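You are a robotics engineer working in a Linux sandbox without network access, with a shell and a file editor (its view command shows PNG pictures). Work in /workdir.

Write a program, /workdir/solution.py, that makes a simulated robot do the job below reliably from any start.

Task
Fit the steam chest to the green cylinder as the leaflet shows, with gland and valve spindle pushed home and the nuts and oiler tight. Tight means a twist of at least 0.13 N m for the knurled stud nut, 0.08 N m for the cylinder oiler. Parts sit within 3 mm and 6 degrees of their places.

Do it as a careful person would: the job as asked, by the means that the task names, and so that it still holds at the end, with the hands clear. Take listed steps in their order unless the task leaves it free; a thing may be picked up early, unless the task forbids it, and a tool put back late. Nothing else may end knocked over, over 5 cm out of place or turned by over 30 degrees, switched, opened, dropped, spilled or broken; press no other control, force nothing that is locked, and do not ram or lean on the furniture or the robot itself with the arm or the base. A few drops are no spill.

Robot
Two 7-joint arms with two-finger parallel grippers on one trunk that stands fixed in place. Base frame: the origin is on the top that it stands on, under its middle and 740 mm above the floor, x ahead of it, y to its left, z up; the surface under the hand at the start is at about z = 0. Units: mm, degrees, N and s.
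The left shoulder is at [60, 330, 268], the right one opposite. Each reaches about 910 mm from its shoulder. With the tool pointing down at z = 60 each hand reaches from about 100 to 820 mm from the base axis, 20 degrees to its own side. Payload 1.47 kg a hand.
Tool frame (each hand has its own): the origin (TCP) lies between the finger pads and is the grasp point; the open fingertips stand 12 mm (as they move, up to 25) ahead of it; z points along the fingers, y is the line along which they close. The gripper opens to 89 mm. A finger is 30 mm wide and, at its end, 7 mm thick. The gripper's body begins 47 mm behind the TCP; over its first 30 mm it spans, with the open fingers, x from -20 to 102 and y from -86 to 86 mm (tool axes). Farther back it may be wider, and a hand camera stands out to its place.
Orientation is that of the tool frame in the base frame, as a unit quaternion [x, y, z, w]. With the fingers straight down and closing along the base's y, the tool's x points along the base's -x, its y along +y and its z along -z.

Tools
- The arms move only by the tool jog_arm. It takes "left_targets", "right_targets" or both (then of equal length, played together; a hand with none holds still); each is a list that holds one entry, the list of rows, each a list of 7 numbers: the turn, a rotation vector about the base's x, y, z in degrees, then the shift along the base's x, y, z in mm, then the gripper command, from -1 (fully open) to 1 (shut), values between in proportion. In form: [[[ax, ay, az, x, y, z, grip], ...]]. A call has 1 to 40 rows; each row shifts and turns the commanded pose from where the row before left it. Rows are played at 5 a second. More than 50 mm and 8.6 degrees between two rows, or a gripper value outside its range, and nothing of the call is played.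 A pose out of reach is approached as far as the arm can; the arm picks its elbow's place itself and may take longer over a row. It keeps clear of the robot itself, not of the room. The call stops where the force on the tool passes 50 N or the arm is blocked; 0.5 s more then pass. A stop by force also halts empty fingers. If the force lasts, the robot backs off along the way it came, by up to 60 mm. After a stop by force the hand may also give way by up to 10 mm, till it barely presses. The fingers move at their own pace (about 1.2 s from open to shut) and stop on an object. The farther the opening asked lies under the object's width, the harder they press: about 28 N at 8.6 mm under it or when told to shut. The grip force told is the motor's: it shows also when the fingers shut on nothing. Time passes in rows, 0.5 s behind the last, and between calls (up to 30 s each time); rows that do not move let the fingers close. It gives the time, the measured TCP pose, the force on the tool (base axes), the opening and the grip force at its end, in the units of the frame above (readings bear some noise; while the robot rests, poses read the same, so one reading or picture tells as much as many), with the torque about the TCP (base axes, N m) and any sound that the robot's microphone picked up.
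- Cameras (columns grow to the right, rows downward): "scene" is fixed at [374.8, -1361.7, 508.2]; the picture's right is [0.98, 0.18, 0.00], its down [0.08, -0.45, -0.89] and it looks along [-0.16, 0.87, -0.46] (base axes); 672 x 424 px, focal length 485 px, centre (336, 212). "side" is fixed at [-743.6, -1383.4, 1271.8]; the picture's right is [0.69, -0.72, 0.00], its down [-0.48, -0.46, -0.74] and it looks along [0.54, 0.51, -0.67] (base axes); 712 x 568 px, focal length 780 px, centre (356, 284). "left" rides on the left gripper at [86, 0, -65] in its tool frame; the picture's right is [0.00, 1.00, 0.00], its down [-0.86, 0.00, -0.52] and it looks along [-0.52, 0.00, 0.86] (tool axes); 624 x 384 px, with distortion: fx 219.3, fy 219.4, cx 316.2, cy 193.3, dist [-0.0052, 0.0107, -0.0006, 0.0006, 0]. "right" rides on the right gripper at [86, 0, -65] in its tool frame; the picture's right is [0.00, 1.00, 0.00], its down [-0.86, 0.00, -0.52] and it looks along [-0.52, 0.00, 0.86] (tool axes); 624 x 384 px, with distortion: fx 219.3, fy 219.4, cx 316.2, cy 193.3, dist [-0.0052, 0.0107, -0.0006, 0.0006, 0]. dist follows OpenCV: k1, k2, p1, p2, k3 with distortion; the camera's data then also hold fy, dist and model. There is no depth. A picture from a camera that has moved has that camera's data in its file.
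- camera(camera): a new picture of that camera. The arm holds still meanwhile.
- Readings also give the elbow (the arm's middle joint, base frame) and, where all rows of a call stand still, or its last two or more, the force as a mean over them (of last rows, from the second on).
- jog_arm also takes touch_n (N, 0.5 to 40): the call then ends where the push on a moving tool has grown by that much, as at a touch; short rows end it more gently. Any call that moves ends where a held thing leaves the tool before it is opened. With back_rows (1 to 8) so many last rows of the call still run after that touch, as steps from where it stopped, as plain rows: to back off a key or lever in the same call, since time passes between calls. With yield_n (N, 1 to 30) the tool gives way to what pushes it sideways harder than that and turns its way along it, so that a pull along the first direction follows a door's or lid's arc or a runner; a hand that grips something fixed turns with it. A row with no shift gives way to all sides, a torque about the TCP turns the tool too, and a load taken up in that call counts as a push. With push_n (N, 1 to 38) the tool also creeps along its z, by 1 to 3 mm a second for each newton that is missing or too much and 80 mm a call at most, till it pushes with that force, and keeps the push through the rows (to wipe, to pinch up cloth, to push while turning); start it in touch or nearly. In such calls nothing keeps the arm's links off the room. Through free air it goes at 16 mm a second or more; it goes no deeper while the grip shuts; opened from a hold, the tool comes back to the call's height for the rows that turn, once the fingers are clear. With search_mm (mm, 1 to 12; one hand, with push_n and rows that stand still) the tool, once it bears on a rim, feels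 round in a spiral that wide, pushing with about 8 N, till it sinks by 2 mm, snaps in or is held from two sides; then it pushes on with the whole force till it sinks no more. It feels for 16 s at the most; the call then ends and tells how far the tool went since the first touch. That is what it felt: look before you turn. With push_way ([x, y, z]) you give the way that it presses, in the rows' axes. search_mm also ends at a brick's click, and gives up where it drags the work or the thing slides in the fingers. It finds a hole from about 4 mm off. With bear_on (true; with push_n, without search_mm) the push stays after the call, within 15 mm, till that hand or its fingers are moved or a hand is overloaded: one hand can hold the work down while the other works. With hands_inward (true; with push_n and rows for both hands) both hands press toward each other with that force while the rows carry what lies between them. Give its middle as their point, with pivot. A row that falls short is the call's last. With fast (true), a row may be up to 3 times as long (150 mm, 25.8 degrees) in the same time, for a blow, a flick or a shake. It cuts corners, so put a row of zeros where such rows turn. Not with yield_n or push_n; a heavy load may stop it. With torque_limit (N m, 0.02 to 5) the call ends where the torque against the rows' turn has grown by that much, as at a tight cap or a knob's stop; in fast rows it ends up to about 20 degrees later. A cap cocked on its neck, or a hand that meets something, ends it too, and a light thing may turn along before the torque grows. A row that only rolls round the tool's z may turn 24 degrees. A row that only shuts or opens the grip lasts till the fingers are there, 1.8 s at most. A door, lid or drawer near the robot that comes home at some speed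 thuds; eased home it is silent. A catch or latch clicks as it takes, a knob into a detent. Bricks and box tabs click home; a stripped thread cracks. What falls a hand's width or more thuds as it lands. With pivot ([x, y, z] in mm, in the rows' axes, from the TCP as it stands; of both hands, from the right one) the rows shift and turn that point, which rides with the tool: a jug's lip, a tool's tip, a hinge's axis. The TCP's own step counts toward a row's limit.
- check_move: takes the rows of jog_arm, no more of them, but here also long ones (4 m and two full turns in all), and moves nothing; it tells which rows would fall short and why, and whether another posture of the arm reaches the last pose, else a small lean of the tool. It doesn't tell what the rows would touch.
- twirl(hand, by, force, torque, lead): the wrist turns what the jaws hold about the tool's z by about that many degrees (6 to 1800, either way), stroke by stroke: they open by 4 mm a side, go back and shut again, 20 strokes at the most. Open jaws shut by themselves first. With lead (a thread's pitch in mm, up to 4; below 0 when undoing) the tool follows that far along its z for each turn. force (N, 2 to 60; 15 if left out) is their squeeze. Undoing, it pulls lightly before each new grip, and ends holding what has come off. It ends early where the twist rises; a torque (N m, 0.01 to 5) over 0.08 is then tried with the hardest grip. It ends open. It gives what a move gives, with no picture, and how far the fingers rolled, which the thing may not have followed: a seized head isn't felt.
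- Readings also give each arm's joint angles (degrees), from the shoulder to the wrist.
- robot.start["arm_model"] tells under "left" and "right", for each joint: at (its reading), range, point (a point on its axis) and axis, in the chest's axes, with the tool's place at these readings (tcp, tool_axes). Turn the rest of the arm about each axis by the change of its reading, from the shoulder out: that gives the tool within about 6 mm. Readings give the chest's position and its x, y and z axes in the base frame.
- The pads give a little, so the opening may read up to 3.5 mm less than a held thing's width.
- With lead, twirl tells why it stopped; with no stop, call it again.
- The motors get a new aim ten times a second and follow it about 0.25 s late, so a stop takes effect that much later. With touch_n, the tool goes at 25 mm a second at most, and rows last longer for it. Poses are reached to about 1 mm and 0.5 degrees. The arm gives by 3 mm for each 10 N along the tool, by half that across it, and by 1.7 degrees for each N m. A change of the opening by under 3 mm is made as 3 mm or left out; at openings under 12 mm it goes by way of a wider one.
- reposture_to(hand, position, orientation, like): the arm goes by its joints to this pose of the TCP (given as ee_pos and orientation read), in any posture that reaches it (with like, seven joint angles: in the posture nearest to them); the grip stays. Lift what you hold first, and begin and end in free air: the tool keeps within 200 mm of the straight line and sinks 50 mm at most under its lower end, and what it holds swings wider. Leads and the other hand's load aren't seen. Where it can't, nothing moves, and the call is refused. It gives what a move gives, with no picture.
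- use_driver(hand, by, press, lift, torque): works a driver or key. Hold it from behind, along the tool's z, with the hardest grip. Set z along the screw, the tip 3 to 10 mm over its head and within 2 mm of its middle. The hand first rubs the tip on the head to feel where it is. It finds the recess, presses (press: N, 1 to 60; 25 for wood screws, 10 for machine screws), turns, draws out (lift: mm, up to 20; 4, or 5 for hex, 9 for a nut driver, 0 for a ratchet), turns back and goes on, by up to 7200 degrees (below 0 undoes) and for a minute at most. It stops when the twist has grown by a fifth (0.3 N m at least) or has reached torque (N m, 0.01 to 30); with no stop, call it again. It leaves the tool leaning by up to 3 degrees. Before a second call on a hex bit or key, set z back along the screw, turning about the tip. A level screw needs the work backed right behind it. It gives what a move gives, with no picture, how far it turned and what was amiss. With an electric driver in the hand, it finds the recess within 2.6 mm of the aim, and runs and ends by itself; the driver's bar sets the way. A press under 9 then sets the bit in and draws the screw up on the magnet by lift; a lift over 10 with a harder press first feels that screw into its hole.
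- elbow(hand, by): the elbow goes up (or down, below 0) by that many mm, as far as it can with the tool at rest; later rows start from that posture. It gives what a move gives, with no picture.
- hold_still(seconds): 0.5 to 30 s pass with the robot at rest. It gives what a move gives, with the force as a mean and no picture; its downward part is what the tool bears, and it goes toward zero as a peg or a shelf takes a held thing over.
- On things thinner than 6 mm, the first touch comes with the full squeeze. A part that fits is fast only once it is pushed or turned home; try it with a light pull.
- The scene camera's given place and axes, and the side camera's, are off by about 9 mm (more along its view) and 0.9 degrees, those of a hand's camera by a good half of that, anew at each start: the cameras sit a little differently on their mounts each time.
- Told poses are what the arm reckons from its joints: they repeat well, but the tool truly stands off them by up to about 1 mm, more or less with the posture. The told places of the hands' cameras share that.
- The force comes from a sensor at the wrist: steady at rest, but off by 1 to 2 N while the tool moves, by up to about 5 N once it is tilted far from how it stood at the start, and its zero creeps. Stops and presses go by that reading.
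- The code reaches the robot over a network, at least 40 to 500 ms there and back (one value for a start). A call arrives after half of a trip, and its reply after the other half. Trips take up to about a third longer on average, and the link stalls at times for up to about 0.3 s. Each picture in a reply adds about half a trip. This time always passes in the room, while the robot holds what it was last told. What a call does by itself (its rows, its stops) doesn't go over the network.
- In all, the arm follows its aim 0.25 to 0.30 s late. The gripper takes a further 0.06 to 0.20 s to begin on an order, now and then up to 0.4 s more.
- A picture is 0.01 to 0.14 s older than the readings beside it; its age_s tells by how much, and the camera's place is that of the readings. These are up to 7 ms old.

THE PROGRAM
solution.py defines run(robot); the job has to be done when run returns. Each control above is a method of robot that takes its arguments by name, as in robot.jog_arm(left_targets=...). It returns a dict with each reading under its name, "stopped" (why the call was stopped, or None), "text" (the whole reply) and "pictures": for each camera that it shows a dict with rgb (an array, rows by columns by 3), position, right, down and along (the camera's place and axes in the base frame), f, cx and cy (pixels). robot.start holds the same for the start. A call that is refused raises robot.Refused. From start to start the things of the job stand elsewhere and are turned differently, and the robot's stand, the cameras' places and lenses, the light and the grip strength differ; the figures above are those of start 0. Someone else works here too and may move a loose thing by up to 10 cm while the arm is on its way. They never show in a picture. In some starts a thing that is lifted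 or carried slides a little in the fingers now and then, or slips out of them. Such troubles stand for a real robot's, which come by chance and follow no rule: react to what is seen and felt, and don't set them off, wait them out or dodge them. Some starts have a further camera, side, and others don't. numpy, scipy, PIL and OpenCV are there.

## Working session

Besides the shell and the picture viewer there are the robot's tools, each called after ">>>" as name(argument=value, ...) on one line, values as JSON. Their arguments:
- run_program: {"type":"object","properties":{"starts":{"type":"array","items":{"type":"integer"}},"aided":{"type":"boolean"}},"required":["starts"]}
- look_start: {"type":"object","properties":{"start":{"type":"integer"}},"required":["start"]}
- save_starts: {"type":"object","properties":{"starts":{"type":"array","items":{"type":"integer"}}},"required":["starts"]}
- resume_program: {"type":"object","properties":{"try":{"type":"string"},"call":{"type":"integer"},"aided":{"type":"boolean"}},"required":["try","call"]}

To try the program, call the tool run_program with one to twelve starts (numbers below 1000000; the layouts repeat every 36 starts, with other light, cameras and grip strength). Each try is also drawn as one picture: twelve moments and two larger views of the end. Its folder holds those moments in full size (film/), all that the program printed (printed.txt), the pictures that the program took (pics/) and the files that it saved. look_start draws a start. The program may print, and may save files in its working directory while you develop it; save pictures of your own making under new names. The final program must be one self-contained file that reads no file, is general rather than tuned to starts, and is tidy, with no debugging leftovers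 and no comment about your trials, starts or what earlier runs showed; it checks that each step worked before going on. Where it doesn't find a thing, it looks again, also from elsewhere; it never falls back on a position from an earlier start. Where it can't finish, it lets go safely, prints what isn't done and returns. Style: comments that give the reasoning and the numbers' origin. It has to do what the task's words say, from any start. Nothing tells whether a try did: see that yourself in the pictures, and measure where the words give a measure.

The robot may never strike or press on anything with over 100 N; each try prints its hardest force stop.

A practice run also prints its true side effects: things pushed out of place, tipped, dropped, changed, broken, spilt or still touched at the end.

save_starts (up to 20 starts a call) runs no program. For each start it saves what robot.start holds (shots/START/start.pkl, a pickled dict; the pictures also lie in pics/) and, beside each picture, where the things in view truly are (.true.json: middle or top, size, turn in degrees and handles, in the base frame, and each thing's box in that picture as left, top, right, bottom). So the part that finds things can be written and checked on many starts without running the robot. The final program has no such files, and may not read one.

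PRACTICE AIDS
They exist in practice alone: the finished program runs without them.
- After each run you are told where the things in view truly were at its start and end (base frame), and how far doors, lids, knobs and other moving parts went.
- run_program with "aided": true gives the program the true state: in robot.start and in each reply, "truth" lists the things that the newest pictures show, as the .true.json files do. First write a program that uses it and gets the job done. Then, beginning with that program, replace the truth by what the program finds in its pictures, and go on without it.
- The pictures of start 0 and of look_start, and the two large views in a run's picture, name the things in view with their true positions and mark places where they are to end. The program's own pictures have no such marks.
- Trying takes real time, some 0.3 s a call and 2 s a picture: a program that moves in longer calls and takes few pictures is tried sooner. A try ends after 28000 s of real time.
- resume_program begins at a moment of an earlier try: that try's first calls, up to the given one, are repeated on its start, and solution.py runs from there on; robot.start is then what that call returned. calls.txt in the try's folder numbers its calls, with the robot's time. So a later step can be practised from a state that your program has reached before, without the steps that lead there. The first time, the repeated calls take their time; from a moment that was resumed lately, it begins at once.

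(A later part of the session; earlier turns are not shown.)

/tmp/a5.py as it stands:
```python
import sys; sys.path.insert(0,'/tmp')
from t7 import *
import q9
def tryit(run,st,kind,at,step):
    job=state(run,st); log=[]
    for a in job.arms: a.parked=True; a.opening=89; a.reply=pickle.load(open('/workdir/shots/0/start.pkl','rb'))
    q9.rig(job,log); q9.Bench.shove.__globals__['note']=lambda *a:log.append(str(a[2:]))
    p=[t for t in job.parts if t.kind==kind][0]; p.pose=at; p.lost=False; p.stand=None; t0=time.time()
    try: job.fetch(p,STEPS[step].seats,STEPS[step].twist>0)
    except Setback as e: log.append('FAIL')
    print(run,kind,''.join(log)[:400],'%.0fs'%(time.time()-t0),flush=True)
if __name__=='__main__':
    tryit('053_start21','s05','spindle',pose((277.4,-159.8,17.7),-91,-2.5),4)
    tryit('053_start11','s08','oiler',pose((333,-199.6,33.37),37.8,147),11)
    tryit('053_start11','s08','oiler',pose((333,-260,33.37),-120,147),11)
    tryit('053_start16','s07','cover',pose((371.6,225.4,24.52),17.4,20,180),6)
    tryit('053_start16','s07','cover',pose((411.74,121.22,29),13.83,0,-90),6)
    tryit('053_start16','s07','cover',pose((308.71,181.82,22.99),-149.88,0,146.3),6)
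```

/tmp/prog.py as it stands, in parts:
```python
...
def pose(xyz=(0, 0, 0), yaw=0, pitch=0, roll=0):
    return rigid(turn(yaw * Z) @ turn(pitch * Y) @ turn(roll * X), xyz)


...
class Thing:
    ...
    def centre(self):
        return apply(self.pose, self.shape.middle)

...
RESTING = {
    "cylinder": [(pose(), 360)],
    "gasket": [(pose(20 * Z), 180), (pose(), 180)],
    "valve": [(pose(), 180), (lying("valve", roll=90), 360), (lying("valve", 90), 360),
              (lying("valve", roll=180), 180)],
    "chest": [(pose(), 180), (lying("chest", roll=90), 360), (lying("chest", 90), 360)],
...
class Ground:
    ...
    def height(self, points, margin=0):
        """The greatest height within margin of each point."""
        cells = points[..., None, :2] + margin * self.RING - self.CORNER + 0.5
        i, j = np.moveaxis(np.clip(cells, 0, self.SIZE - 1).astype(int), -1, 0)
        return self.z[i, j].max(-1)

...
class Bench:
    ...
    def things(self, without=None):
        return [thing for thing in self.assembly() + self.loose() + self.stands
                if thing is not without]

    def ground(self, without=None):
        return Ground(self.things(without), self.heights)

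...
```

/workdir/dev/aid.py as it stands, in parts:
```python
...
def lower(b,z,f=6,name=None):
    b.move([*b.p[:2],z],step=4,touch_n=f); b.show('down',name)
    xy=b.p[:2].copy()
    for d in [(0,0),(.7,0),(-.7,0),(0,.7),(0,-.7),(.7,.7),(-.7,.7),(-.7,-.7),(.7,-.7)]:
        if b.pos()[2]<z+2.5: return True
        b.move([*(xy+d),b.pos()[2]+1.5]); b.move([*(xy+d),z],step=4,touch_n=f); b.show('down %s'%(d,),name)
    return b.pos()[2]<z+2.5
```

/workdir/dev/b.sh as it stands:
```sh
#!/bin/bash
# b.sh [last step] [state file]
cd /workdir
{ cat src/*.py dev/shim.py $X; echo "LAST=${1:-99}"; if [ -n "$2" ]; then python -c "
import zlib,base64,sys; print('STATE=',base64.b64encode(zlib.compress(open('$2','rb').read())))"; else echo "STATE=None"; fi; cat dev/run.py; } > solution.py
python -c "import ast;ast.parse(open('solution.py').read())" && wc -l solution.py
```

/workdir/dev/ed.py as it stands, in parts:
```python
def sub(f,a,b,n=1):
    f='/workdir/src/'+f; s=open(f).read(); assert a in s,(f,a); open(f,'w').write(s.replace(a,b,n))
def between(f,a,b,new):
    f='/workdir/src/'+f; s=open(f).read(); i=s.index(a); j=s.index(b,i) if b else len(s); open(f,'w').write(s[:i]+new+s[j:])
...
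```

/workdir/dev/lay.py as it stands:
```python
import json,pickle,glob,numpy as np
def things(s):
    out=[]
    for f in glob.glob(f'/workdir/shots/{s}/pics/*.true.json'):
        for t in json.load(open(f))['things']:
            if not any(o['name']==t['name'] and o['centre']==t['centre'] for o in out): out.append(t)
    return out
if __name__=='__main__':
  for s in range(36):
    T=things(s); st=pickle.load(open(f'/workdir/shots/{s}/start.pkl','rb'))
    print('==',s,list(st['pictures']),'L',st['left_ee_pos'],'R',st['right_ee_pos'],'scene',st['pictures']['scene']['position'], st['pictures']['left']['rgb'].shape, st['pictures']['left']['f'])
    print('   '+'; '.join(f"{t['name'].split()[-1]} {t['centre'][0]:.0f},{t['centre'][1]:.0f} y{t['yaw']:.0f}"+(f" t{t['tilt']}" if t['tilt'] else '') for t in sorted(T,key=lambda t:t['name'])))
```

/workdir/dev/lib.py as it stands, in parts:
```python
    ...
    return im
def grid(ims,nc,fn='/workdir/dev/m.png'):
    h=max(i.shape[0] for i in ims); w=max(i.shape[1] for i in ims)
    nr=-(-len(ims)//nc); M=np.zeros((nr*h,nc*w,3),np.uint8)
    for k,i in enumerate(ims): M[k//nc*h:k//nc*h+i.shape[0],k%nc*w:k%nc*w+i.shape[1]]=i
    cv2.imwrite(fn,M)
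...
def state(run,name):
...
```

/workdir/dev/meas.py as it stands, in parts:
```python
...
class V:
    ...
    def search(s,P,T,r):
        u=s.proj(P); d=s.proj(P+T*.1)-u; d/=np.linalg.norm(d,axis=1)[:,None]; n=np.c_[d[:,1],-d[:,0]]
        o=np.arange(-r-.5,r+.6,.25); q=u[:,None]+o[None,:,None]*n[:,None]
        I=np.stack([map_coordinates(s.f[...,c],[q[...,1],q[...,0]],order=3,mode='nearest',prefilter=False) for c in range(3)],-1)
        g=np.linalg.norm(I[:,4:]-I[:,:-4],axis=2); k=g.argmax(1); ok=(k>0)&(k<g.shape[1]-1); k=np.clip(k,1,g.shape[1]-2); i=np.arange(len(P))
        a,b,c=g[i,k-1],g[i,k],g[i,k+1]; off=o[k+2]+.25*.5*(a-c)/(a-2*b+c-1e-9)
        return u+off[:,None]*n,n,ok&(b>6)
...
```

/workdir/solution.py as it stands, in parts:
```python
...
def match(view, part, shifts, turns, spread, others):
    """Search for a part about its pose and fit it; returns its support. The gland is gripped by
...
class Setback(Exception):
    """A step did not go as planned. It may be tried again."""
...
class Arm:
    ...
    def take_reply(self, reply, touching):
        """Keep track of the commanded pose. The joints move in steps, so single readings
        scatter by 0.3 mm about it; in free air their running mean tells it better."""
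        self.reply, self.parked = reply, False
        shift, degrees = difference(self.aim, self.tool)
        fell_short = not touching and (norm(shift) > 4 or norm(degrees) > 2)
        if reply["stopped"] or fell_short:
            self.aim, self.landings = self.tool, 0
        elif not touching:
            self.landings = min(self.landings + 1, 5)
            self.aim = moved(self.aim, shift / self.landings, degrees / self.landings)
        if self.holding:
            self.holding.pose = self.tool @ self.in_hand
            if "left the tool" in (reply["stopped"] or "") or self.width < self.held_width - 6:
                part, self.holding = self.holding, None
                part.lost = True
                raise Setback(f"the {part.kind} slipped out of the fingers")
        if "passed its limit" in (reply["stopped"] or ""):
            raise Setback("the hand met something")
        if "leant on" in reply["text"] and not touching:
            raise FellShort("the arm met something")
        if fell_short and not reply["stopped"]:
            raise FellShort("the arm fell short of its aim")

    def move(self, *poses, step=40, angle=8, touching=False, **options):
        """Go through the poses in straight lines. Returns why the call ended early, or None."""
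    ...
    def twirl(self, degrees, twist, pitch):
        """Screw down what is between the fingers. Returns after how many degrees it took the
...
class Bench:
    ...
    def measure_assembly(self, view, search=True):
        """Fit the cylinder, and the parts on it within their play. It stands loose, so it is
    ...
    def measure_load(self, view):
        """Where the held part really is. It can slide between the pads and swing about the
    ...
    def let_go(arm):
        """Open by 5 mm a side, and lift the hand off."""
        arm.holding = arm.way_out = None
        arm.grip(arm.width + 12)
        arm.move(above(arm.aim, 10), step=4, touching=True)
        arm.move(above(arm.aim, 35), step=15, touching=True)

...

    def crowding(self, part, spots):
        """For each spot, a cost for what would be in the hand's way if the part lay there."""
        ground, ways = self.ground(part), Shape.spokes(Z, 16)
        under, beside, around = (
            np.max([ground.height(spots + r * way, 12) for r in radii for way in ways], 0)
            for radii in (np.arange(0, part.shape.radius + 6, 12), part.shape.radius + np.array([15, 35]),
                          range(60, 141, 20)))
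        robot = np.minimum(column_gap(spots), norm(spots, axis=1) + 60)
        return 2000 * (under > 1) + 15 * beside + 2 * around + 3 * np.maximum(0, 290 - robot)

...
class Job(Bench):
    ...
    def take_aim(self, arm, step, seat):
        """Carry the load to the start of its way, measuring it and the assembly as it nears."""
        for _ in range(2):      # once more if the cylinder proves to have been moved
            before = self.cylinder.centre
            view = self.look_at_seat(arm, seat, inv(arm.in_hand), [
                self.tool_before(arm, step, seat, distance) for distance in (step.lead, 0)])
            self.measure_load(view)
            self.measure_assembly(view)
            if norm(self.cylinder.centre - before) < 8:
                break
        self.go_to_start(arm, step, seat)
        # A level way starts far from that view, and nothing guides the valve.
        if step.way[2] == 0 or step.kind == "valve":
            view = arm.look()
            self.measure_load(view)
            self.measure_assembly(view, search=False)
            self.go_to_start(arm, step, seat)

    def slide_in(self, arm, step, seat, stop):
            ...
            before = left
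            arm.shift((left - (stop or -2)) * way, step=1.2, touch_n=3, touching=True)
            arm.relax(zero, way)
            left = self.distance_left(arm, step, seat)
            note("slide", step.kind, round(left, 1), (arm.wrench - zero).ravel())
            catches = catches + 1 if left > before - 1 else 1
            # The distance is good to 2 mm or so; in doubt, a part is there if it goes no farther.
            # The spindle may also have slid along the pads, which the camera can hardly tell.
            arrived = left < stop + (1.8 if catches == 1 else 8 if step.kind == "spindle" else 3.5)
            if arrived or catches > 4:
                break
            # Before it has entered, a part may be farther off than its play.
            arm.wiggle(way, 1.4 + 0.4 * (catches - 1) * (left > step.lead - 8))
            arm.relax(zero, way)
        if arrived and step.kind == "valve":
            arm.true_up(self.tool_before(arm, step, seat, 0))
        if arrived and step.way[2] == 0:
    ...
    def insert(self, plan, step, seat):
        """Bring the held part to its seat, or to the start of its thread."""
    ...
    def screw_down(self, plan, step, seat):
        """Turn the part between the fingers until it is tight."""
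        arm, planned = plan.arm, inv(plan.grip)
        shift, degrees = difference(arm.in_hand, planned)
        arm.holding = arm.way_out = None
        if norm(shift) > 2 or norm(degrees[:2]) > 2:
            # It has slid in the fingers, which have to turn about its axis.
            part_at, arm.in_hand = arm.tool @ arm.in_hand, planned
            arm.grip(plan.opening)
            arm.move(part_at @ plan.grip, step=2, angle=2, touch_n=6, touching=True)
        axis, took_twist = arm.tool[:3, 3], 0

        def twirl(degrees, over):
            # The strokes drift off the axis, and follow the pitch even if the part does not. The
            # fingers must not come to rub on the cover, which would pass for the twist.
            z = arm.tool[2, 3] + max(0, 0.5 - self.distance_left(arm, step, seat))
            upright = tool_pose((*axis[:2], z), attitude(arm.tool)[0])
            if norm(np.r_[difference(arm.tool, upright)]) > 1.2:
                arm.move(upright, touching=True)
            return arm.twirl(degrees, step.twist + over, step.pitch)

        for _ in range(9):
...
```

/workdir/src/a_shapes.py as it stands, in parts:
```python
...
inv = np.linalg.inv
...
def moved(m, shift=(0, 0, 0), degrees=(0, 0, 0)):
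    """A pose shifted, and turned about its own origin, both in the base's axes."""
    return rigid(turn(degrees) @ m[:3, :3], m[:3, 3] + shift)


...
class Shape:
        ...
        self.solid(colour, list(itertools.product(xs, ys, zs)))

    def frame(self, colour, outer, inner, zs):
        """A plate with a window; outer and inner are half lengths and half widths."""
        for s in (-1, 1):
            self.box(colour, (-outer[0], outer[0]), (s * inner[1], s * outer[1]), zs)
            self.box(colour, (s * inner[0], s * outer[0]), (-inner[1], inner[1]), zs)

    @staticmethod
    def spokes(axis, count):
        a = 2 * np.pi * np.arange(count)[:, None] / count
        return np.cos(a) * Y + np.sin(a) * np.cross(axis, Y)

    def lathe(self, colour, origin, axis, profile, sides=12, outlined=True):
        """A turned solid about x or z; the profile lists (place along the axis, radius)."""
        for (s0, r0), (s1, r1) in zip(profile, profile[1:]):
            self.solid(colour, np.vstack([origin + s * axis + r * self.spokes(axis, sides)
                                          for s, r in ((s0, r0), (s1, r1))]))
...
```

```bash
cd /workdir; cat src/b_edges.py | sed -n 1,330p
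```

```text
# ------------------------------------------------------------------------------------------
# Pictures, and poses from their edges
# ------------------------------------------------------------------------------------------
def camera_pose(picture):
    axes = np.array([picture["right"], picture["down"], picture["along"]], float).T
    return rigid(Rotation.from_matrix(axes).as_matrix(), picture["position"])


def ramp(values, zero, one):
    return np.clip((values - zero) / (one - zero), 0, 1)


class View:
    """A picture from a hand's camera. The arm's current correction of the camera's mount is
    applied whenever the view is used, so earlier views gain from a later calibration."""

    def __init__(self, picture, arm):
        self.arm, self.rgb = arm, picture["rgb"]
        self.told = camera_pose(picture)
        self.tool = self.told @ inv(arm.told_mount)
        self.hand = Thing("hand", self.tool, hand_shape(round(arm.width), False))
        self.focal = np.array([picture["f"], picture.get("fy", picture["f"])], float)
        self.middle = np.array([picture["cx"], picture["cy"]], float)
        self.distortion = np.array(picture.get("dist", np.zeros(5)), float)
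        self.size = np.array(self.rgb.shape[1::-1])

    @property
    def camera(self):
        return self.told @ self.arm.mount_error

    def project(self, points):
        """Pixels of points that are given in the camera's frame."""
        depth = np.maximum(points[..., 2], 1.0)
        x, y = np.clip(points[..., 0] / depth, -3, 3), np.clip(points[..., 1] / depth, -3, 3)
        k1, k2, p1, p2, k3 = self.distortion[:5]
        r = np.minimum(x * x + y * y, 3.5)      # the lens model holds to the picture's corner
        radial = 1 + r * (k1 + r * (k2 + r * k3))
        return np.stack([x * radial + 2 * p1 * x * y + p2 * (r + 2 * x * x),
                         y * radial + 2 * p2 * x * y + p1 * (r + 2 * y * y)],
                        -1) * self.focal + self.middle

    def pixels(self, points):
        return self.project(apply(inv(self.camera), points))

    def inside(self, pixels, border=3):
        return ((pixels >= border) & (pixels < self.size - 1 - border)).all(-1)

    def rays(self, pixels):
        (fx, fy), (cx, cy) = self.focal, self.middle
        flat = cv2.undistortPoints(np.array(pixels, float).reshape(-1, 1, 2), np.array(
            [[fx, 0, cx], [0, fy, cy], [0, 0, 1]]), self.distortion)[:, 0]
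        return np.c_[flat, np.ones(len(flat))] @ self.camera[:3, :3].T

    def on_level(self, pixel, z):
        ray, eye = self.rays(pixel)[0], self.camera[:3, 3]
        return eye + ray * (z - eye[2]) / min(ray[2], -1e-3)

    def channels(self):
        """Brightness and two colour differences. Colour counts more, since shadows and
        highlights make edges in brightness that are no edges of a part."""
        r, g, b = cv2.split(cv2.GaussianBlur(self.rgb.astype(np.float32), (0, 0), 0.6))
        return [(r + g + b) / 3, 1.2 * (r - b), 2 * g - r - b]

    def grain(self):
        """Each pixel's edge as a complex number: twice the angle of its normal, and a size
        that levels off at 1 for a clear edge."""
        smooth = [cv2.GaussianBlur(c, (0, 0), 0.8) for c in self.channels]
        slopes = [cv2.Sobel(c, -1, 1, 0) / 8 + 1j * cv2.Sobel(c, -1, 0, 1) / 8 for c in smooth]
        energy = sum(np.abs(s) ** 2 for s in slopes)
        return sum(s * s for s in slopes) / (energy + 4 * np.sqrt(energy) + 4)

    def colours(self):
        """How much each pixel looks like each material, from 0 to 1. Colours are taken as
        ratios, and against the blue mat's, which cancels the light and the camera's cast."""
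        r, g, b = cv2.split(np.log(cv2.GaussianBlur(self.rgb.astype(np.float32), (0, 0), 0.7) + 4))
        features = np.dstack([r - b, 2 * g - r - b, (r + g + b) / 3])
        samples = features[::3, ::3].reshape(-1, 3)
        blue = samples[(samples[:, 0] < -0.12) & (samples[:, 1] < 0.2)]
        if len(blue) > 0.05 * len(samples):
            mat = np.median(blue, 0)
            for _ in range(3):
                mat = np.median(samples[norm((samples - mat) * (1, 1, 0.2), axis=1) < 0.15], 0)
            self.arm.mat_colour = mat
        warmth, greenness, light = np.moveaxis(features - self.arm.mat_colour, -1, 0)
        hue = greenness / np.maximum(warmth, 0.2)
        green = ramp(greenness - 0.6 * warmth, 0.06, 0.18)
        warm = ramp(warmth, 0.3, 0.5) * (1 - green)
        brown = warm * ramp(hue, 0.32, 0.2) * ramp(hue, -0.16, -0.06)
        return {"mat": ramp(np.hypot(warmth, 1.5 * greenness), 0.2, 0.1),
                "green": green,
                "steel": ramp(warmth, 0.08, 0.17) * ramp(light, -0.25, 0.1) * (1 - warm - green),
                "brass": np.maximum(warm * ramp(hue, 0.14, 0.26),
                                    ramp(light, 0.6, 0.9) * ramp(warmth, 0.35, 0.55)),
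                "copper": warm * ramp(hue, -0.02, -0.1),
                "bronze": brown * ramp(warmth, 0.5, 0.8),
                "wood": brown}

    def paint(self, thing, canvas, corner=(0, 0), ink=None):
        """Draw a thing on a canvas whose first pixel is the picture's pixel at corner: in the
        given ink, or else each solid in the number of its colour."""
        world = apply(thing.pose, thing.shape.corners)
        pixels = (16 * (self.pixels(world) - corner)).astype(np.int32)
        parts = [(world[rows, 2].max().round(), i) for i, rows in enumerate(thing.shape.spans)]
        for _, i in sorted(parts):
            number = COLOURS.index(thing.shape.solids[i][0]) + 1 if ink is None else ink
            cv2.fillConvexPoly(canvas, cv2.convexHull(pixels[thing.shape.spans[i]]), number,
                               shift=4)

    def unhidden(self, others=()):
        """The pixels that neither the hand nor one of the other things covers."""
        canvas = np.zeros(self.rgb.shape[:2], np.uint8)
        self.paint(self.hand, canvas, ink=1)
        canvas = cv2.dilate(canvas, np.ones((13, 9)))   # so near, 1 mm of error is 4 pixels
        for thing in others:
            if apply(inv(self.camera), thing.centre)[2] > 0:
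                self.paint(thing, canvas, ink=1)
        return canvas == 0

    def shows(self, points, others=()):
        """Which points are in the picture, and behind neither the hand nor another thing."""
        shows = self.inside(self.pixels(points))
        for other, grow in [(self.hand, 1.0)] + [(other, 0.3) for other in others]:
            back = inv(other.pose)
            shows &= ~other.shape.hides(apply(back, self.camera[:3, 3]), apply(back, points), grow)
        return shows

    def visible_edges(self, thing, others=(), riders=()):
        """Points and directions, in the thing's frame, of those of its edges that show, and
        of those of any things that ride on it."""
        eye = apply(inv(thing.pose), self.camera[:3, 3])
        points, ways = thing.shape.outline(eye)
        shows = ~thing.shape.hides(eye, points, -0.3) & self.shows(
            apply(thing.pose, points), [other for other in others if other is not thing])
        points, ways = points[shows], ways[shows]
        for rider in riders:
            relative, more = inv(thing.pose) @ rider.pose, self.visible_edges(rider, others)
            points = np.vstack([points, apply(relative, more[0])])
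            ways = np.vstack([ways, more[1] @ relative[:3, :3].T])
        return points, ways

    def sample(self, colour, points):
        """How much the picture looks like a colour at those of the points that lie in it."""
        pixels = self.pixels(points)
        column, row = pixels[self.inside(pixels)].round().astype(int).T
        return self.colours[colour][row, column]

    def pixels_and_normals(self, at, points, ways):
        pixels = self.pixels(apply(at, points))
        along = unit(self.pixels(apply(at, points + 0.1 * ways)) - pixels)
        return pixels, along[:, ::-1] * (1, -1)

    def edges_near(self, pixels, normals, reach):
        """The offset of the clearest edge within reach along each normal, or NaN."""
        step = 0.25
        offsets = np.arange(-reach - 0.5, reach + 0.6, step)
        probe = pixels[:, None] + offsets[:, None] * normals[:, None]
        values = np.stack([map_coordinates(c, (probe[..., 1], probe[..., 0]), order=3,
                                           mode="nearest", prefilter=False)
                           for c in self.channels], -1)
        slope, offsets = norm(values[:, 4:] - values[:, :-4], axis=2), offsets[2:-2]
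        before, here, after = slope[:, :-2], slope[:, 1:-1], slope[:, 2:]
        peaks = (here >= before) & (here > after) & (here > 4)
        best = (peaks * here * np.exp(-(offsets[1:-1] / reach) ** 2)).argmax(1)
        i = np.arange(len(pixels))
        a, b, c = before[i, best], here[i, best], after[i, best]
        summit = offsets[best + 1] + step * 0.5 * (a - c) / np.minimum(a - 2 * b + c, -1e-6)
        return np.where(peaks[i, best], summit, np.nan)

    def support(self, thing, others=(), riders=()):
        """The share of a thing's visible edges that the picture bears out within a pixel, less
        what speaks against its plain face."""
        points, ways = self.visible_edges(thing, others, riders)
        if len(points) < 8:
            return 0.0
        pixels, normals = self.pixels_and_normals(thing.pose, points, ways)
        column, row = pixels.round().astype(int).T
        aligned = (self.grain[row, column] * (normals @ (1, -1j)) ** 2).real > 0.15
        borne_out = aligned & (np.abs(self.edges_near(pixels, normals, 2)) < 1)
        return float(borne_out.mean()) - self.mottling(thing, others)

    def mottling(self, thing, others):
        """The light on a nut's top varies by up to 7 % on the mat and 16 % between the fingers.
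        On the side of its collar, which has the same outline, it varies twice as much or more."""
        plain = thing.shape.plain
        plain = apply(thing.pose, plain[~thing.shape.hides(
            apply(inv(thing.pose), self.camera[:3, 3]), plain, -0.3)])
        plain = plain[self.shows(plain, [other for other in others if other is not thing])]
        if len(plain) < 20:
            return 0.0
        column, row = self.pixels(plain).round().astype(int).T
        light = self.channels[0][row, column] + 1
        return 0.45 * float(ramp(light.std() / light.mean(), 0.07, 0.3))

    def scan(self, thing, shifts, turns, others=(), riders=()):
        """Try every shift with every turn (about the thing's middle, in the base's axes) and
        move the thing, with its riders, to where their edges lie best on the picture's."""
        points, ways = self.visible_edges(thing, others, riders)
        if len(points) < 8:
            return
        keep = np.linspace(0, len(points) - 1, min(len(points), 160)).astype(int)
        points, ways, shifts = points[keep], ways[keep], np.array(shifts, float)
        to_camera, centre, best = inv(self.camera), thing.centre, (-np.inf, None)
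        for degrees in turns:
            at = rigid(turn(degrees), centre) @ pose(-centre) @ thing.pose
            normals = self.pixels_and_normals(at, points, ways)[1]
            pixels = self.project(apply(to_camera @ at, points)
                                  + (shifts @ to_camera[:3, :3].T)[:, None])
            column, row = np.moveaxis(np.clip(pixels + 0.5, 0, self.size - 1).astype(int), -1, 0)
            scores = (self.grain[row, column] * (normals @ (1, -1j)) ** 2).real.mean(1)
            if scores.max() > best[0]:
                best = scores.max(), moved(at, shifts[scores.argmax()])
        carry(thing, riders, best[1])


def carry(thing, riders, to):
    motion = to @ inv(thing.pose)
    for one in (thing, *riders):
        one.pose = motion @ one.pose


def lattice(*axes):
    """All sums of multiples of some directions; each is given as (direction, range, step)."""
    lines = [np.arange(-reach, reach + step / 2, step)[:, None] * way for way, reach, step in axes]
    return np.array([sum(parts) for parts in itertools.product(*lines)])


def fit_edges(views, spreads, others=(), reaches=(3, 2, 1.5), mount_spread=None):
    """Move things until their edges lie on the pictures' edges.

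    spreads gives for each thing how far it is expected to be off: three shifts and three
    turns in its own axes, or a matrix whose columns are such motions. A fitted part moves
    with the cylinder as well. With mount_spread the camera's mount is corrected too."""
    things = list(spreads)
    starts = [thing.pose for thing in things]
    motions = [np.diag(s) if np.ndim(s) == 1 else np.array(s) for s in spreads.values()]
    arm = views[0].arm
    if mount_spread is not None:
        starts.append(arm.mount_error)
        motions.append(np.diag(mount_spread))
    ends = np.cumsum([m.shape[1] for m in motions])
    everything = things + [o for o in others if o not in spreads]

    def place(x):
        steps = [motion @ part for motion, part in zip(motions, np.split(x, ends[:-1]))]
        poses = [start @ rigid(turn(step[3:]), step[:3]) for start, step in zip(starts, steps)]
        carried = np.eye(4)
        for thing, start, at in zip(things, starts, poses):
            if thing.kind == "cylinder":
                carried = at @ inv(start)
            thing.pose = at if thing.step is None else carried @ at
        if mount_spread is not None:
            arm.mount_error = poses[-1]

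    def misses(x, matches):
        place(x)
        return np.concatenate([((view.pixels(apply(thing.pose, points)) - found) * normals).sum(1)
                               for view, thing, points, found, normals in matches])

    x = np.zeros(ends[-1])
    for reach in reaches:
        matches = []
        for view, thing in itertools.product(views, things):
            points, ways = view.visible_edges(thing, everything)
            pixels, normals = view.pixels_and_normals(thing.pose, points, ways)
            offsets = view.edges_near(pixels, normals, reach)
            ok = np.isfinite(offsets)
            matches.append((view, thing, points[ok],
                            pixels[ok] + offsets[ok, None] * normals[ok], normals[ok]))
        miss = misses(x, matches)
        slopes = np.array([(misses(x + 0.01 * e, matches) - miss) / 0.01
                           for e in np.eye(len(x))]).T
        step = np.zeros(len(x))
        for scale in reach * np.array([0.6, 0.4, 0.3, 0.25, 0.25, 0.25]):
            # Neighbouring points share their errors, so each counts as if good to 0.7 pixels.
            weights = 1 / (1 + ((miss + slopes @ step) / scale) ** 2) / 0.7 ** 2
            step = -np.linalg.solve(slopes.T * weights @ slopes + np.eye(len(x)),
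                                    slopes.T @ (weights * miss) + x)
        x += step
        place(x)


def match(view, part, shifts, turns, spread, others):
    """Search for a part about its pose and fit it; returns its support. The gland is gripped by
    two corners of its hexagon and may roll off them, so it is tried at every roll."""
    start, results = part.pose, []
    for roll in sorted(range(-24, 31, 6), key=abs) if part.kind == "gland" else [0]:
        part.pose = start @ pose(roll=roll)
        view.scan(part, shifts, turns, others)
        fit_edges([view], {part: spread}, others, reaches=(2.5, 2, 1.5))
        results.append((view.support(part, others), part.pose))
    support, part.pose = max(results, key=lambda result: result[0])
    return support


def calibrate(views, anchor):
    """Correct the camera's mount from views of one thing that lies level on the bench, taken
    with the wrist turned different ways. Returns how well the views then agree with it."""
    arm, rows, seen = views[0].arm, [], []
    guess = anchor.pose
    for view in views:
        copy = anchor.at(guess)
        # The mount is off by up to 15 mm, and so was the camera that found the thing.
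        view.scan(copy, lattice((X, 28, 2), (Y, 28, 2), (Z, 16, 4)), lattice((Z, 4, 4)))
        fit_edges([view], {copy: [3, 3, 3, 1, 1, 3]}, reaches=(4, 3, 2, 1.5))
        if view.support(copy) > 0.5:
            # It seems to lie off its true place by the mount's shift, turned with the camera.
            rows.append(np.c_[np.eye(3)[:, :2], -view.camera[:3, :3]])
            seen.append((view, copy))
    if len(seen) < 3:
        return 0.0
    seeming = np.concatenate([copy.centre - anchor.centre * Z for _, copy in seen])
    x = np.linalg.lstsq(np.vstack(rows), seeming, rcond=0.02)[0]
    arm.mount_error = arm.mount_error @ pose(x[2:])
    anchor.pose = moved(anchor.pose, (*(x[:2] - anchor.centre[:2]), 0),
                        difference(anchor.pose, seen[0][1].pose)[1] * Z)
    views = [view for view, _ in seen]
    fit_edges(views, {anchor: [3, 3, 0, 0, 0, 2]}, reaches=(5, 4, 3, 2, 1.5, 1.5),
              mount_spread=[5, 5, 5, 1, 1, 1])
    return min(view.support(anchor) for view in views)
```

```bash
cd /workdir; cp -r src /tmp/src_061; cat > /tmp/e8.py <<'E'
import sys; sys.path.insert(0,'/workdir/dev')
from ed import *
sub(G,'''            self.measure_load(view)
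            self.measure_assembly(view)
            if norm''','''            if not self.measure_load(view) and step.kind == "nut":
                raise Setback("the nut does not show upright between the fingers")
            self.measure_assembly(view)
            if norm''')
sub(G,'''        arm, planned = plan.arm, inv(plan.grip)
''','''        arm, part, planned = plan.arm, plan.arm.holding, inv(plan.grip)
''')
sub(G,'''            return arm.twirl(degrees, step.twist + over, step.pitch)
''','''            rolled = arm.twirl(degrees, step.twist + over, step.pitch)
            if arm.width < plan.hold.width + 3:     # they end 8 mm wider than what they turned
                part.lost = True
                raise Setback(f"the {step.kind} is no longer between the fingers")
            return rolled
''')
sub(G,'(1.8 if catches == 1 else','(1.8 if catches < 3 else')
between(F,'''    @staticmethod
    def withdraw''','''    def crowding''','''    def withdraw(self, arm):
        """Take a part back along the way to its seat, and then 20 mm up: if it has swung in the
        fingers, one end hangs lower. If it jams, it is let go before the cylinder is lifted."""
        part, start, arm.way_out = arm.holding, arm.way_out, None
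        for goal in (start, moved(start, 20 * Z)):
            if all(arm.move(goal, step=3, touch_n=9, touching=True) for _ in range(2)):
                self.let_go(arm)
                part.lost = True
                raise Setback(f"the {part.kind} is jammed")

''')
sub(D,'''        if "passed its limit" in (reply["stopped"] or ""):
''','''        if "passed its limit" in (reply["stopped"] or ""):
            if self.holding and self.way_out is None:       # the load may have hooked on to it
                self.way_out = moved(self.tool, 20 * Z)
''')
E
python /tmp/e8.py; grep -n "way_out" src/*.py; cat > dev/final.py <<'E'
import glob,re,ast,sys
s=''.join(open(f).read() for f in sorted(glob.glob('/workdir/src/*.py')))
out=[l for l in s.split('\n') if not re.match(r'\s*(note\(|thing\.detail =|make_out\.found =)',l)]
s='\n'.join(out); ast.parse(s)
assert not re.search(r'\b(note|ps|tp)\(',s)
open(sys.argv[1] if len(sys.argv)>1 else '/workdir/solution.py','w').write(s)
print(len(out),'lines; longest',max(map(len,out)))
E
python dev/final.py /tmp/final.py; python -m pyflakes /tmp/final.py; sed -n 1,60p src/a_shapes.py; cat dev/q9.py
```

```text
src/d_motion.py:85:        self.way_out = None                         # from a seat: the pose to withdraw to
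src/d_motion.py:141:            if self.holding and self.way_out is None:       # the load may have hooked on to it
src/d_motion.py:142:                self.way_out = moved(self.tool, 20 * Z)
src/f_job.py:360:        arm.holding = arm.way_out = None
src/f_job.py:386:            if part and arm.way_out is not None:
src/f_job.py:403:        part, start, arm.way_out = arm.holding, arm.way_out, None
src/g_steps.py:120:        arm.way_out = start
src/g_steps.py:178:            if arm.way_out is None:
src/g_steps.py:191:        arm.holding = arm.way_out = None
src/g_steps.py:232:            arm.way_out = self.tool_before(arm, step, seat, step.lead)
src/g_steps.py:271:        arm.way_out = moved(arm.aim, -step.lead * self.cylinder.pose[:3, :3] @ step.way)
2560 lines; longest 106
"""Fit the steam chest to the green cylinder, as the leaflet shows.

Leaflet order: gasket, slide valve, chest (bore on the piston rod's side), gland, valve
spindle, second gasket, cover, four nuts, oiler.

Everything is found with the two hand cameras. Colour proposes where a part lies; its edges,
matched to a model of the part, give its pose. Units are mm, degrees, N and N m.
"""
import collections
import functools
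import heapq
import itertools

import cv2
import numpy as np
from scipy.ndimage import map_coordinates
from scipy.spatial import ConvexHull
from scipy.spatial.transform import Rotation

# ------------------------------------------------------------------------------------------
# Poses, as 4 x 4 matrices
# ------------------------------------------------------------------------------------------
X, Y, Z = np.eye(3)
ORIGIN = np.zeros(3)
inv = np.linalg.inv
norm = np.linalg.norm


def rigid(rotation, xyz):
    m = np.eye(4)
    m[:3, :3], m[:3, 3] = rotation, xyz
    return m


def turn(degrees):
    """The rotation matrix of a rotation vector."""
    return cv2.Rodrigues(np.radians(np.asarray(degrees, float)))[0]


def pose(xyz=(0, 0, 0), yaw=0, pitch=0, roll=0):
    return rigid(turn(yaw * Z) @ turn(pitch * Y) @ turn(roll * X), xyz)


def apply(m, points):
    return np.asarray(points, float) @ m[:3, :3].T + m[:3, 3]


def moved(m, shift=(0, 0, 0), degrees=(0, 0, 0)):
    """A pose shifted, and turned about its own origin, both in the base's axes."""
    return rigid(turn(degrees) @ m[:3, :3], m[:3, 3] + shift)


def difference(a, b):
    """The shift and the rotation vector that take pose a to pose b."""
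    rotation = Rotation.from_matrix(b[:3, :3] @ a[:3, :3].T)
    return b[:3, 3] - a[:3, 3], rotation.as_rotvec(degrees=True)


def angle_between(a, b):
    return np.degrees(np.arccos(np.clip(a @ b / (norm(a) * norm(b)), -1, 1)))
from lib import *
import lay
class FR:
    def __init__(s,st): s.start=st
def feasible(job,arm,tool,op):
    w=apply(tool,-WRIST*Z); r=[norm((w-a.shoulder)[:2]) for a in job.arms]
    sk=hand_shape(round(op)).skin; sk=apply(tool,sk[sk[:,2]>-200]); sk=sk[sk[:,2]<330]
    for a in job.arms:
        d=(sk-a.shoulder)[:,:2]; n=norm(d,axis=1)
        if (n<66+16*np.clip(d[:,0]/n,0,1)**2).any(): return False
    return min(r)>200 and abs(arm.usual_roll(tool))<174
def rig(job,log):
    """pretend to move"""
    for a in job.arms:
        a.travel=lambda goal,g,then=(),berth=0,a=a: all(feasible(job,a,t,a.opening) for t in [goal,*then]) or bool(log.append('x'))
        def mv(*p,a=a,**k): a.aim=p[-1]; a.reply=dict(a.reply,**{a.side+'_ee_pos':p[-1][:3,3]})
        a.move=mv
    job.use=lambda a:None
    def pick(part,goals,screwed=False):
        for pl in plans(job.arms,part,goals,job.ground(part),screwed):
            if feasible(job,pl.arm,part.pose@pl.grip,pl.opening) and feasible(job,pl.arm,pl.goal@pl.grip,pl.opening):
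                log.append(f"{pl.arm.side[0]}{attitude(part.pose@pl.grip)[1]:.0f}{'~' if abs(attitude(part.pose@pl.grip)[2])>6 else ''}/{attitude(pl.goal@pl.grip)[1]:.0f}"+('w' if pl.hold.cost>5 else '')+('g' if pl.opening-pl.hold.width<9 else '')+' '); part.stand=None; job.cur=part; return pl
            log.append('x')
    job.pick_up=pick; job.lift=lambda a:None
    def put(arm,goal,berth=0): job.cur.pose=goal; return True
    job.put_down=put
    sh=job.shove
    def shove(p): log.append("SHOVE "); return sh(p)
    job.shove=shove; job.look_for=lambda p:(_ for _ in ()).throw(Setback("lost"))
def note(*a): pass
import builtins
if __name__=='__main__':
  globals()['note']=note; Bench.shove.__globals__['note']=note
  for s in map(int,sys.argv[1:]):
    job=Job(FR(pickle.load(open(f'/workdir/shots/{s}/start.pkl','rb')))); T=[x for x in map(from_truth,lay.things(s)) if x]
    c=[t for t in T if t.kind=='cylinder']
    if not c: print(s,'no cylinder'); continue
    job.cylinder=c[0]; job.parts=[t for t in T if t.kind!='cylinder']; out=[]; log=[]; rig(job,log)
    for p in job.parts:
        if on_stand(p): p.stand=Thing(STANDS[p.kind],p.pose); job.stands.append(p.stand)
    for a in job.arms: a.parked=True
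    for step in STEPS:
        P=job.loose(step.kind)
        if not P: continue
        p=min(P,key=lambda p:norm(p.centre-job.cylinder.centre)); t0=time.time(); log.clear()
        try: pl,seat=job.fetch(p,step.seats,step.twist>0)
        except Setback as e: log.append('FAIL'); seat=step.seats[0]
        txt=''.join(log).strip()
        import re; txt=re.sub(r'x{3,}',lambda m:f'x{len(m[0])}:',txt)
        if not re.fullmatch(r'[lr]-?\d+/-?\d+',txt) or time.time()-t0>5: out.append(f'{step.kind[:4]} {txt}'+(f' [{time.time()-t0:.0f}s]' if time.time()-t0>5 else ''))
        job.parts.remove(p); job.fitted.append(p); p.pose=job.cylinder.pose@seat
    print(s,f'({len(job.fitted)})','; '.join(out),flush=True)
python3.13: No module named pyflakes
```

```bash
cd /workdir; cat > /tmp/g2.py <<'E'
import sys; sys.path.insert(0,'/tmp')
from a5 import *
tryit('060_start1092','s08','nut',pose((372,-492,0))@RESTING['nut'][2][0],7)
tryit('060_start1092','s08','nut',pose((372,-492,0),40)@RESTING['nut'][1][0],7)
tryit('060_start1083','s08','nut',pose((300,150,0),140)@RESTING['nut'][1][0],7)
tryit('060_start1083','s08','nut',pose((300,150,0),140)@RESTING['nut'][2][0],7)
E
(timeout 400 python /tmp/g2.py > /tmp/g2.out 2>&1 &) ; (cd dev; timeout 560 python q9.py $(seq 0 35) > /tmp/q9.out 2>&1 &); sleep 100; cat /tmp/g2.out /tmp/q9.out; ls runs/060_start1092/s*.pkl runs/060_start1112/s*.pkl
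```

```text
060_start1092 nut r-55/35 r36/-54 r0/0  31s
060_start1092 nut r0/0 r36/-54 r0/-0  16s
060_start1083 nut SHOVE FAIL 14s
0 no cylinder
1 (12) nut r20/20 r0/0 [22s]; oile r0/0 r-55/31 r0/0 [7s]
runs/060_start1092/s02_77.pkl
runs/060_start1092/s03_107.pkl
runs/060_start1092/s03_122.pkl
runs/060_start1092/s04_165.pkl
runs/060_start1092/s05_200.pkl
runs/060_start1092/s06_232.pkl
runs/060_start1092/s07_259.pkl
runs/060_start1092/s08_287.pkl
runs/060_start1092/s08_297.pkl
runs/060_start1092/s08_319.pkl
runs/060_start1092/s08_374.pkl
runs/060_start1092/s08_505.pkl
runs/060_start1112/s02_107.pkl
runs/060_start1112/s02_73.pkl
runs/060_start1112/s03_142.pkl
```

```bash
cd /workdir; dev/b.sh 9 runs/060_start1092/s08_319.pkl
```

```text
2661 solution.py
```

>>> resume_program(try="060_start1092", call=319, aided=true)

```text
start 1092: the program ran to its end; ended at 1047 s after 101 calls; force stops 0; side effects: none; picture: runs/061_start1092/film.png
truly, at the start (base frame, mm): copper gasket middle [167.0, -14.0, 21.0], turned -73.0 degrees; steam chest middle [159.0, -191.0, 13.0], turned 46.0 degrees; slide valve middle [272.0, -473.0, 11.0], turned 48.0 degrees; brass gland middle [364.0, -385.0, 10.0], turned 177.0 degrees; valve spindle middle [175.0, -590.0, 25.0], turned -85.0 degrees; copper gasket middle [259.0, 15.0, 21.0], turned -73.0 degrees; chest cover middle [357.0, -164.0, 13.0], turned -156.0 degrees; cylinder oiler middle [84.0, -550.0, 12.0], turned 3.0 degrees; knurled stud nut middle [265.0, -585.0, 6.0], turned 106.0 degrees; knurled stud nut middle [264.0, -675.0, 6.0], turned -173.0 degrees; knurled stud nut middle [407.0, -489.0, 6.0], turned -71.0 degrees; knurled stud nut middle [344.0, -497.0, 6.0], turned 165.0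 degrees; gasket rack middle [213.0, 1.0, 10.0], turned -73.0 degrees; domed hub cap middle [331.0, 155.0, 12.0], turned -90.0 degrees; spindle rest middle [174.0, -593.0, 14.0], turned -85.0 degrees; leaflet middle [554.0, -344.0, 133.0], turned -89.0 degrees
truly, at the end (base frame, mm): copper gasket middle [247.0, -335.0, 79.0], turned -89.0 degrees; steam chest middle [246.0, -334.0, 93.0], turned -90.0 degrees; slide valve middle [246.0, -335.0, 89.0], turned -90.0 degrees; brass gland middle [246.0, -384.0, 92.0], turned -90.0 degrees; valve spindle middle [246.0, -357.0, 92.0], turned -90.0 degrees; copper gasket middle [246.0, -335.0, 107.0], turned 90.0 degrees; chest cover middle [247.0, -335.0, 121.0], turned 90.0 degrees; cylinder oiler middle [84.0, -550.0, 12.0], turned 3.0 degrees; knurled stud nut middle [265.0, -585.0, 6.0], turned 106.0 degrees; knurled stud nut middle [264.0, -675.0, 6.0], turned -173.0 degrees; knurled stud nut middle [407.0, -489.0, 6.0], turned -71.0 degrees; knurled stud nut middle [268.0, -375.0, 122.0], turned 105.0 degrees; green cylinder middle [246.0, -354.0, 65.0], turned -90.0 degrees; spindle rest middle [174.0, -593.0, 14.0], turned -85.0 degrees; leaflet middle [554.0, -344.0, 133.0], turned -89.0 degrees
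solution.py:2204: UserWarning: Gimbal lock detected. Setting third angle to zero since it is not possible to uniquely determine all angles.
  self.look_for(part)
1047 s; real 631 cpu 68
```

```bash
cd /workdir; cat /tmp/g2.out /tmp/q9.out; ls runs | tail -3; grep "=====\|SETBACK\|# " runs/061*/log.txt | cut -c1-200
```

```text
060_start1092 nut r-55/35 r36/-54 r0/0  31s
060_start1092 nut r0/0 r36/-54 r0/-0  16s
060_start1083 nut SHOVE FAIL 14s
060_start1083 nut SHOVE FAIL 73s
0 no cylinder
1 (12) nut r20/20 r0/0 [22s]; oile r0/0 r-55/31 r0/0 [7s]
2 (12) nut r25/25w r0/0 [15s]; nut x864:r20/20 r0/0 [30s]; oile r30/-56 r0/0
3 no cylinder
4 (12) valv r36/36w; glan r36/36 r0/0 [9s]; oile r-43/-43w r30/-56 r0/0
5 (12) oile r30/-56 r0/0
6 (12) spin r19~/20; oile x58:r-43/-43 r30/-56 r0/0
7 (12) valv l-30/-30w; glan xxr-20/-20 r0/0; spin r19~/20; nut r0/0 r0/0 [25s]; oile r0/0 r30/-56 r0/0
8 (12) spin r19~/20; oile r-55/31 r0/0
9 (12) glan r10/10 r0/0 [6s]; spin r15~/20g; nut l0/0 l0/0 [15s]; oile r30/-56 r0/0
10 (12) oile r30/-56 r0/0
11 (12) nut l0/0 l0/0 [28s]; nut x102:r25/25w r0/0 [24s]; oile r-55/31 r0/0
12 no cylinder
13 (12) glan x4:r-20/-20 r0/0; spin r19~/20; nut r30/30 r0/0 [12s]; oile r0/0 r-55/31 r0/0
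14 (12) spin r19~/20; nut x1488:r10/10 r0/0 [27s]; oile r30/-56 r0/0
15 no cylinder
16 (12) gask l-20/-20w; spin xr8~/10g; oile r-55/31 r0/0
17 (12) valv r-55/-55 r0/0; nut r20/20 r0/0 [16s]; oile r-55/31 r0/0
18 (12) gask x4:l-20/-20w; spin r19~/20; oile l0/0 r-55/31 r0/0 [5s]
19 (12) spin r19~/20; nut x864:r10/10 r0/0 [27s]; oile r0/0w r30/-56 r0/0 [7s]
060_start1097
060_start1112
061_start1092
===== 8 nut 1 cpu 1 real 1
   # make_out nut (array([ 378.03, -493.75,   12.  ,  100.47,    0.  ,  180.  ]), array([0.86, 0.89, 1.  ]), False)
   # grasp nut (array([-0.87,  0.5 ,  0.  ]), 17.6)  [ 367.78 -500.23   28.6  -148.52  -55.      0.  ] 9.005715825767219
   # make_out nut (array([ 350.15, -632.7 ,    8.8 ,  -95.5 ,   90.  ,    0.  ]), array([0.84, 0.8 , 1.  ]), False)
   # grasp nut (array([0., 1., 0.]), 17.6)  [ 348.57 -648.78   30.93   85.57   36.     -0.  ] 12.664927386458839
   # make_out nut (array([ 339.83, -636.88,    0.  ,  174.76,    0.  ,    0.  ]), array([0.97, 0.7 , 1.  ]), False)
   # grasp nut (array([-0.94, -0.34,  0.  ]), 17.6)  [ 339.89 -637.39   28.    104.76    0.      0.  ] 0.0
   # assembly [ 246.27 -334.67   -0.54  -89.78    0.07    0.01] 0.73 279
   # slide nut 14.5 [ 0.   -0.1   0.8   0.01  0.03  0.01]
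   # slide nut 5.2 [-0.6   0.2   0.3  -0.03 -0.01 -0.01]
   # assembly [ 246.2  -334.61   -0.21  -89.75    0.06    0.02] 0.81 251
   # seated nut [ 0.2  -0.07 -0.11] 0.3182004881674105 0.87 0.71
===== 9 nut 2 cpu 68 real 631
```

```bash
cd /workdir; cat /tmp/g2.out; tail -n 18 /tmp/q9.out; ps aux | grep -c "q9.py"; python - <<'E'
import sys; sys.path.insert(0,'/workdir/dev')
from lib import *
j=state('060_start1083','s08')
for t in j.things(): print(t.kind,t.centre.round())
print(j.ground().height(np.array([(300.,150,0)]),30))
E
```

```text
060_start1092 nut r-55/35 r36/-54 r0/0  31s
060_start1092 nut r0/0 r36/-54 r0/-0  16s
060_start1083 nut SHOVE FAIL 14s
060_start1083 nut SHOVE FAIL 73s
2 (12) nut r25/25w r0/0 [15s]; nut x864:r20/20 r0/0 [30s]; oile r30/-56 r0/0
3 no cylinder
4 (12) valv r36/36w; glan r36/36 r0/0 [9s]; oile r-43/-43w r30/-56 r0/0
5 (12) oile r30/-56 r0/0
6 (12) spin r19~/20; oile x58:r-43/-43 r30/-56 r0/0
7 (12) valv l-30/-30w; glan xxr-20/-20 r0/0; spin r19~/20; nut r0/0 r0/0 [25s]; oile r0/0 r30/-56 r0/0
8 (12) spin r19~/20; oile r-55/31 r0/0
9 (12) glan r10/10 r0/0 [6s]; spin r15~/20g; nut l0/0 l0/0 [15s]; oile r30/-56 r0/0
10 (12) oile r30/-56 r0/0
11 (12) nut l0/0 l0/0 [28s]; nut x102:r25/25w r0/0 [24s]; oile r-55/31 r0/0
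12 no cylinder
13 (12) glan x4:r-20/-20 r0/0; spin r19~/20; nut r30/30 r0/0 [12s]; oile r0/0 r-55/31 r0/0
14 (12) spin r19~/20; nut x1488:r10/10 r0/0 [27s]; oile r30/-56 r0/0
15 no cylinder
16 (12) gask l-20/-20w; spin xr8~/10g; oile r-55/31 r0/0
17 (12) valv r-55/-55 r0/0; nut r20/20 r0/0 [16s]; oile r-55/31 r0/0
18 (12) gask x4:l-20/-20w; spin r19~/20; oile l0/0 r-55/31 r0/0 [5s]
19 (12) spin r19~/20; nut x864:r10/10 r0/0 [27s]; oile r0/0w r30/-56 r0/0 [7s]
1
cylinder [ 296. -403.   64.]
gasket [ 296. -382.   79.]
valve [ 297. -383.   89.]
chest [ 296. -382.   92.]
gland [ 297. -432.   92.]
spindle [ 296. -405.   92.]
gasket [ 296. -382.  107.]
cover [ 296. -382.  121.]
nut [ 397. -438.    6.]
nut [ 380. -641.    6.]
nut [ 218. -609.    6.]
nut [ 154. -500.    6.]
oiler [  91. -672.   12.]
rack [296. -98.  10.]
rack [ 382. -142.   10.]
rest [ 273. -573.   14.]
[30.]
```

```bash
cd /workdir; dev/b.sh
```

```text
2661 solution.py
```

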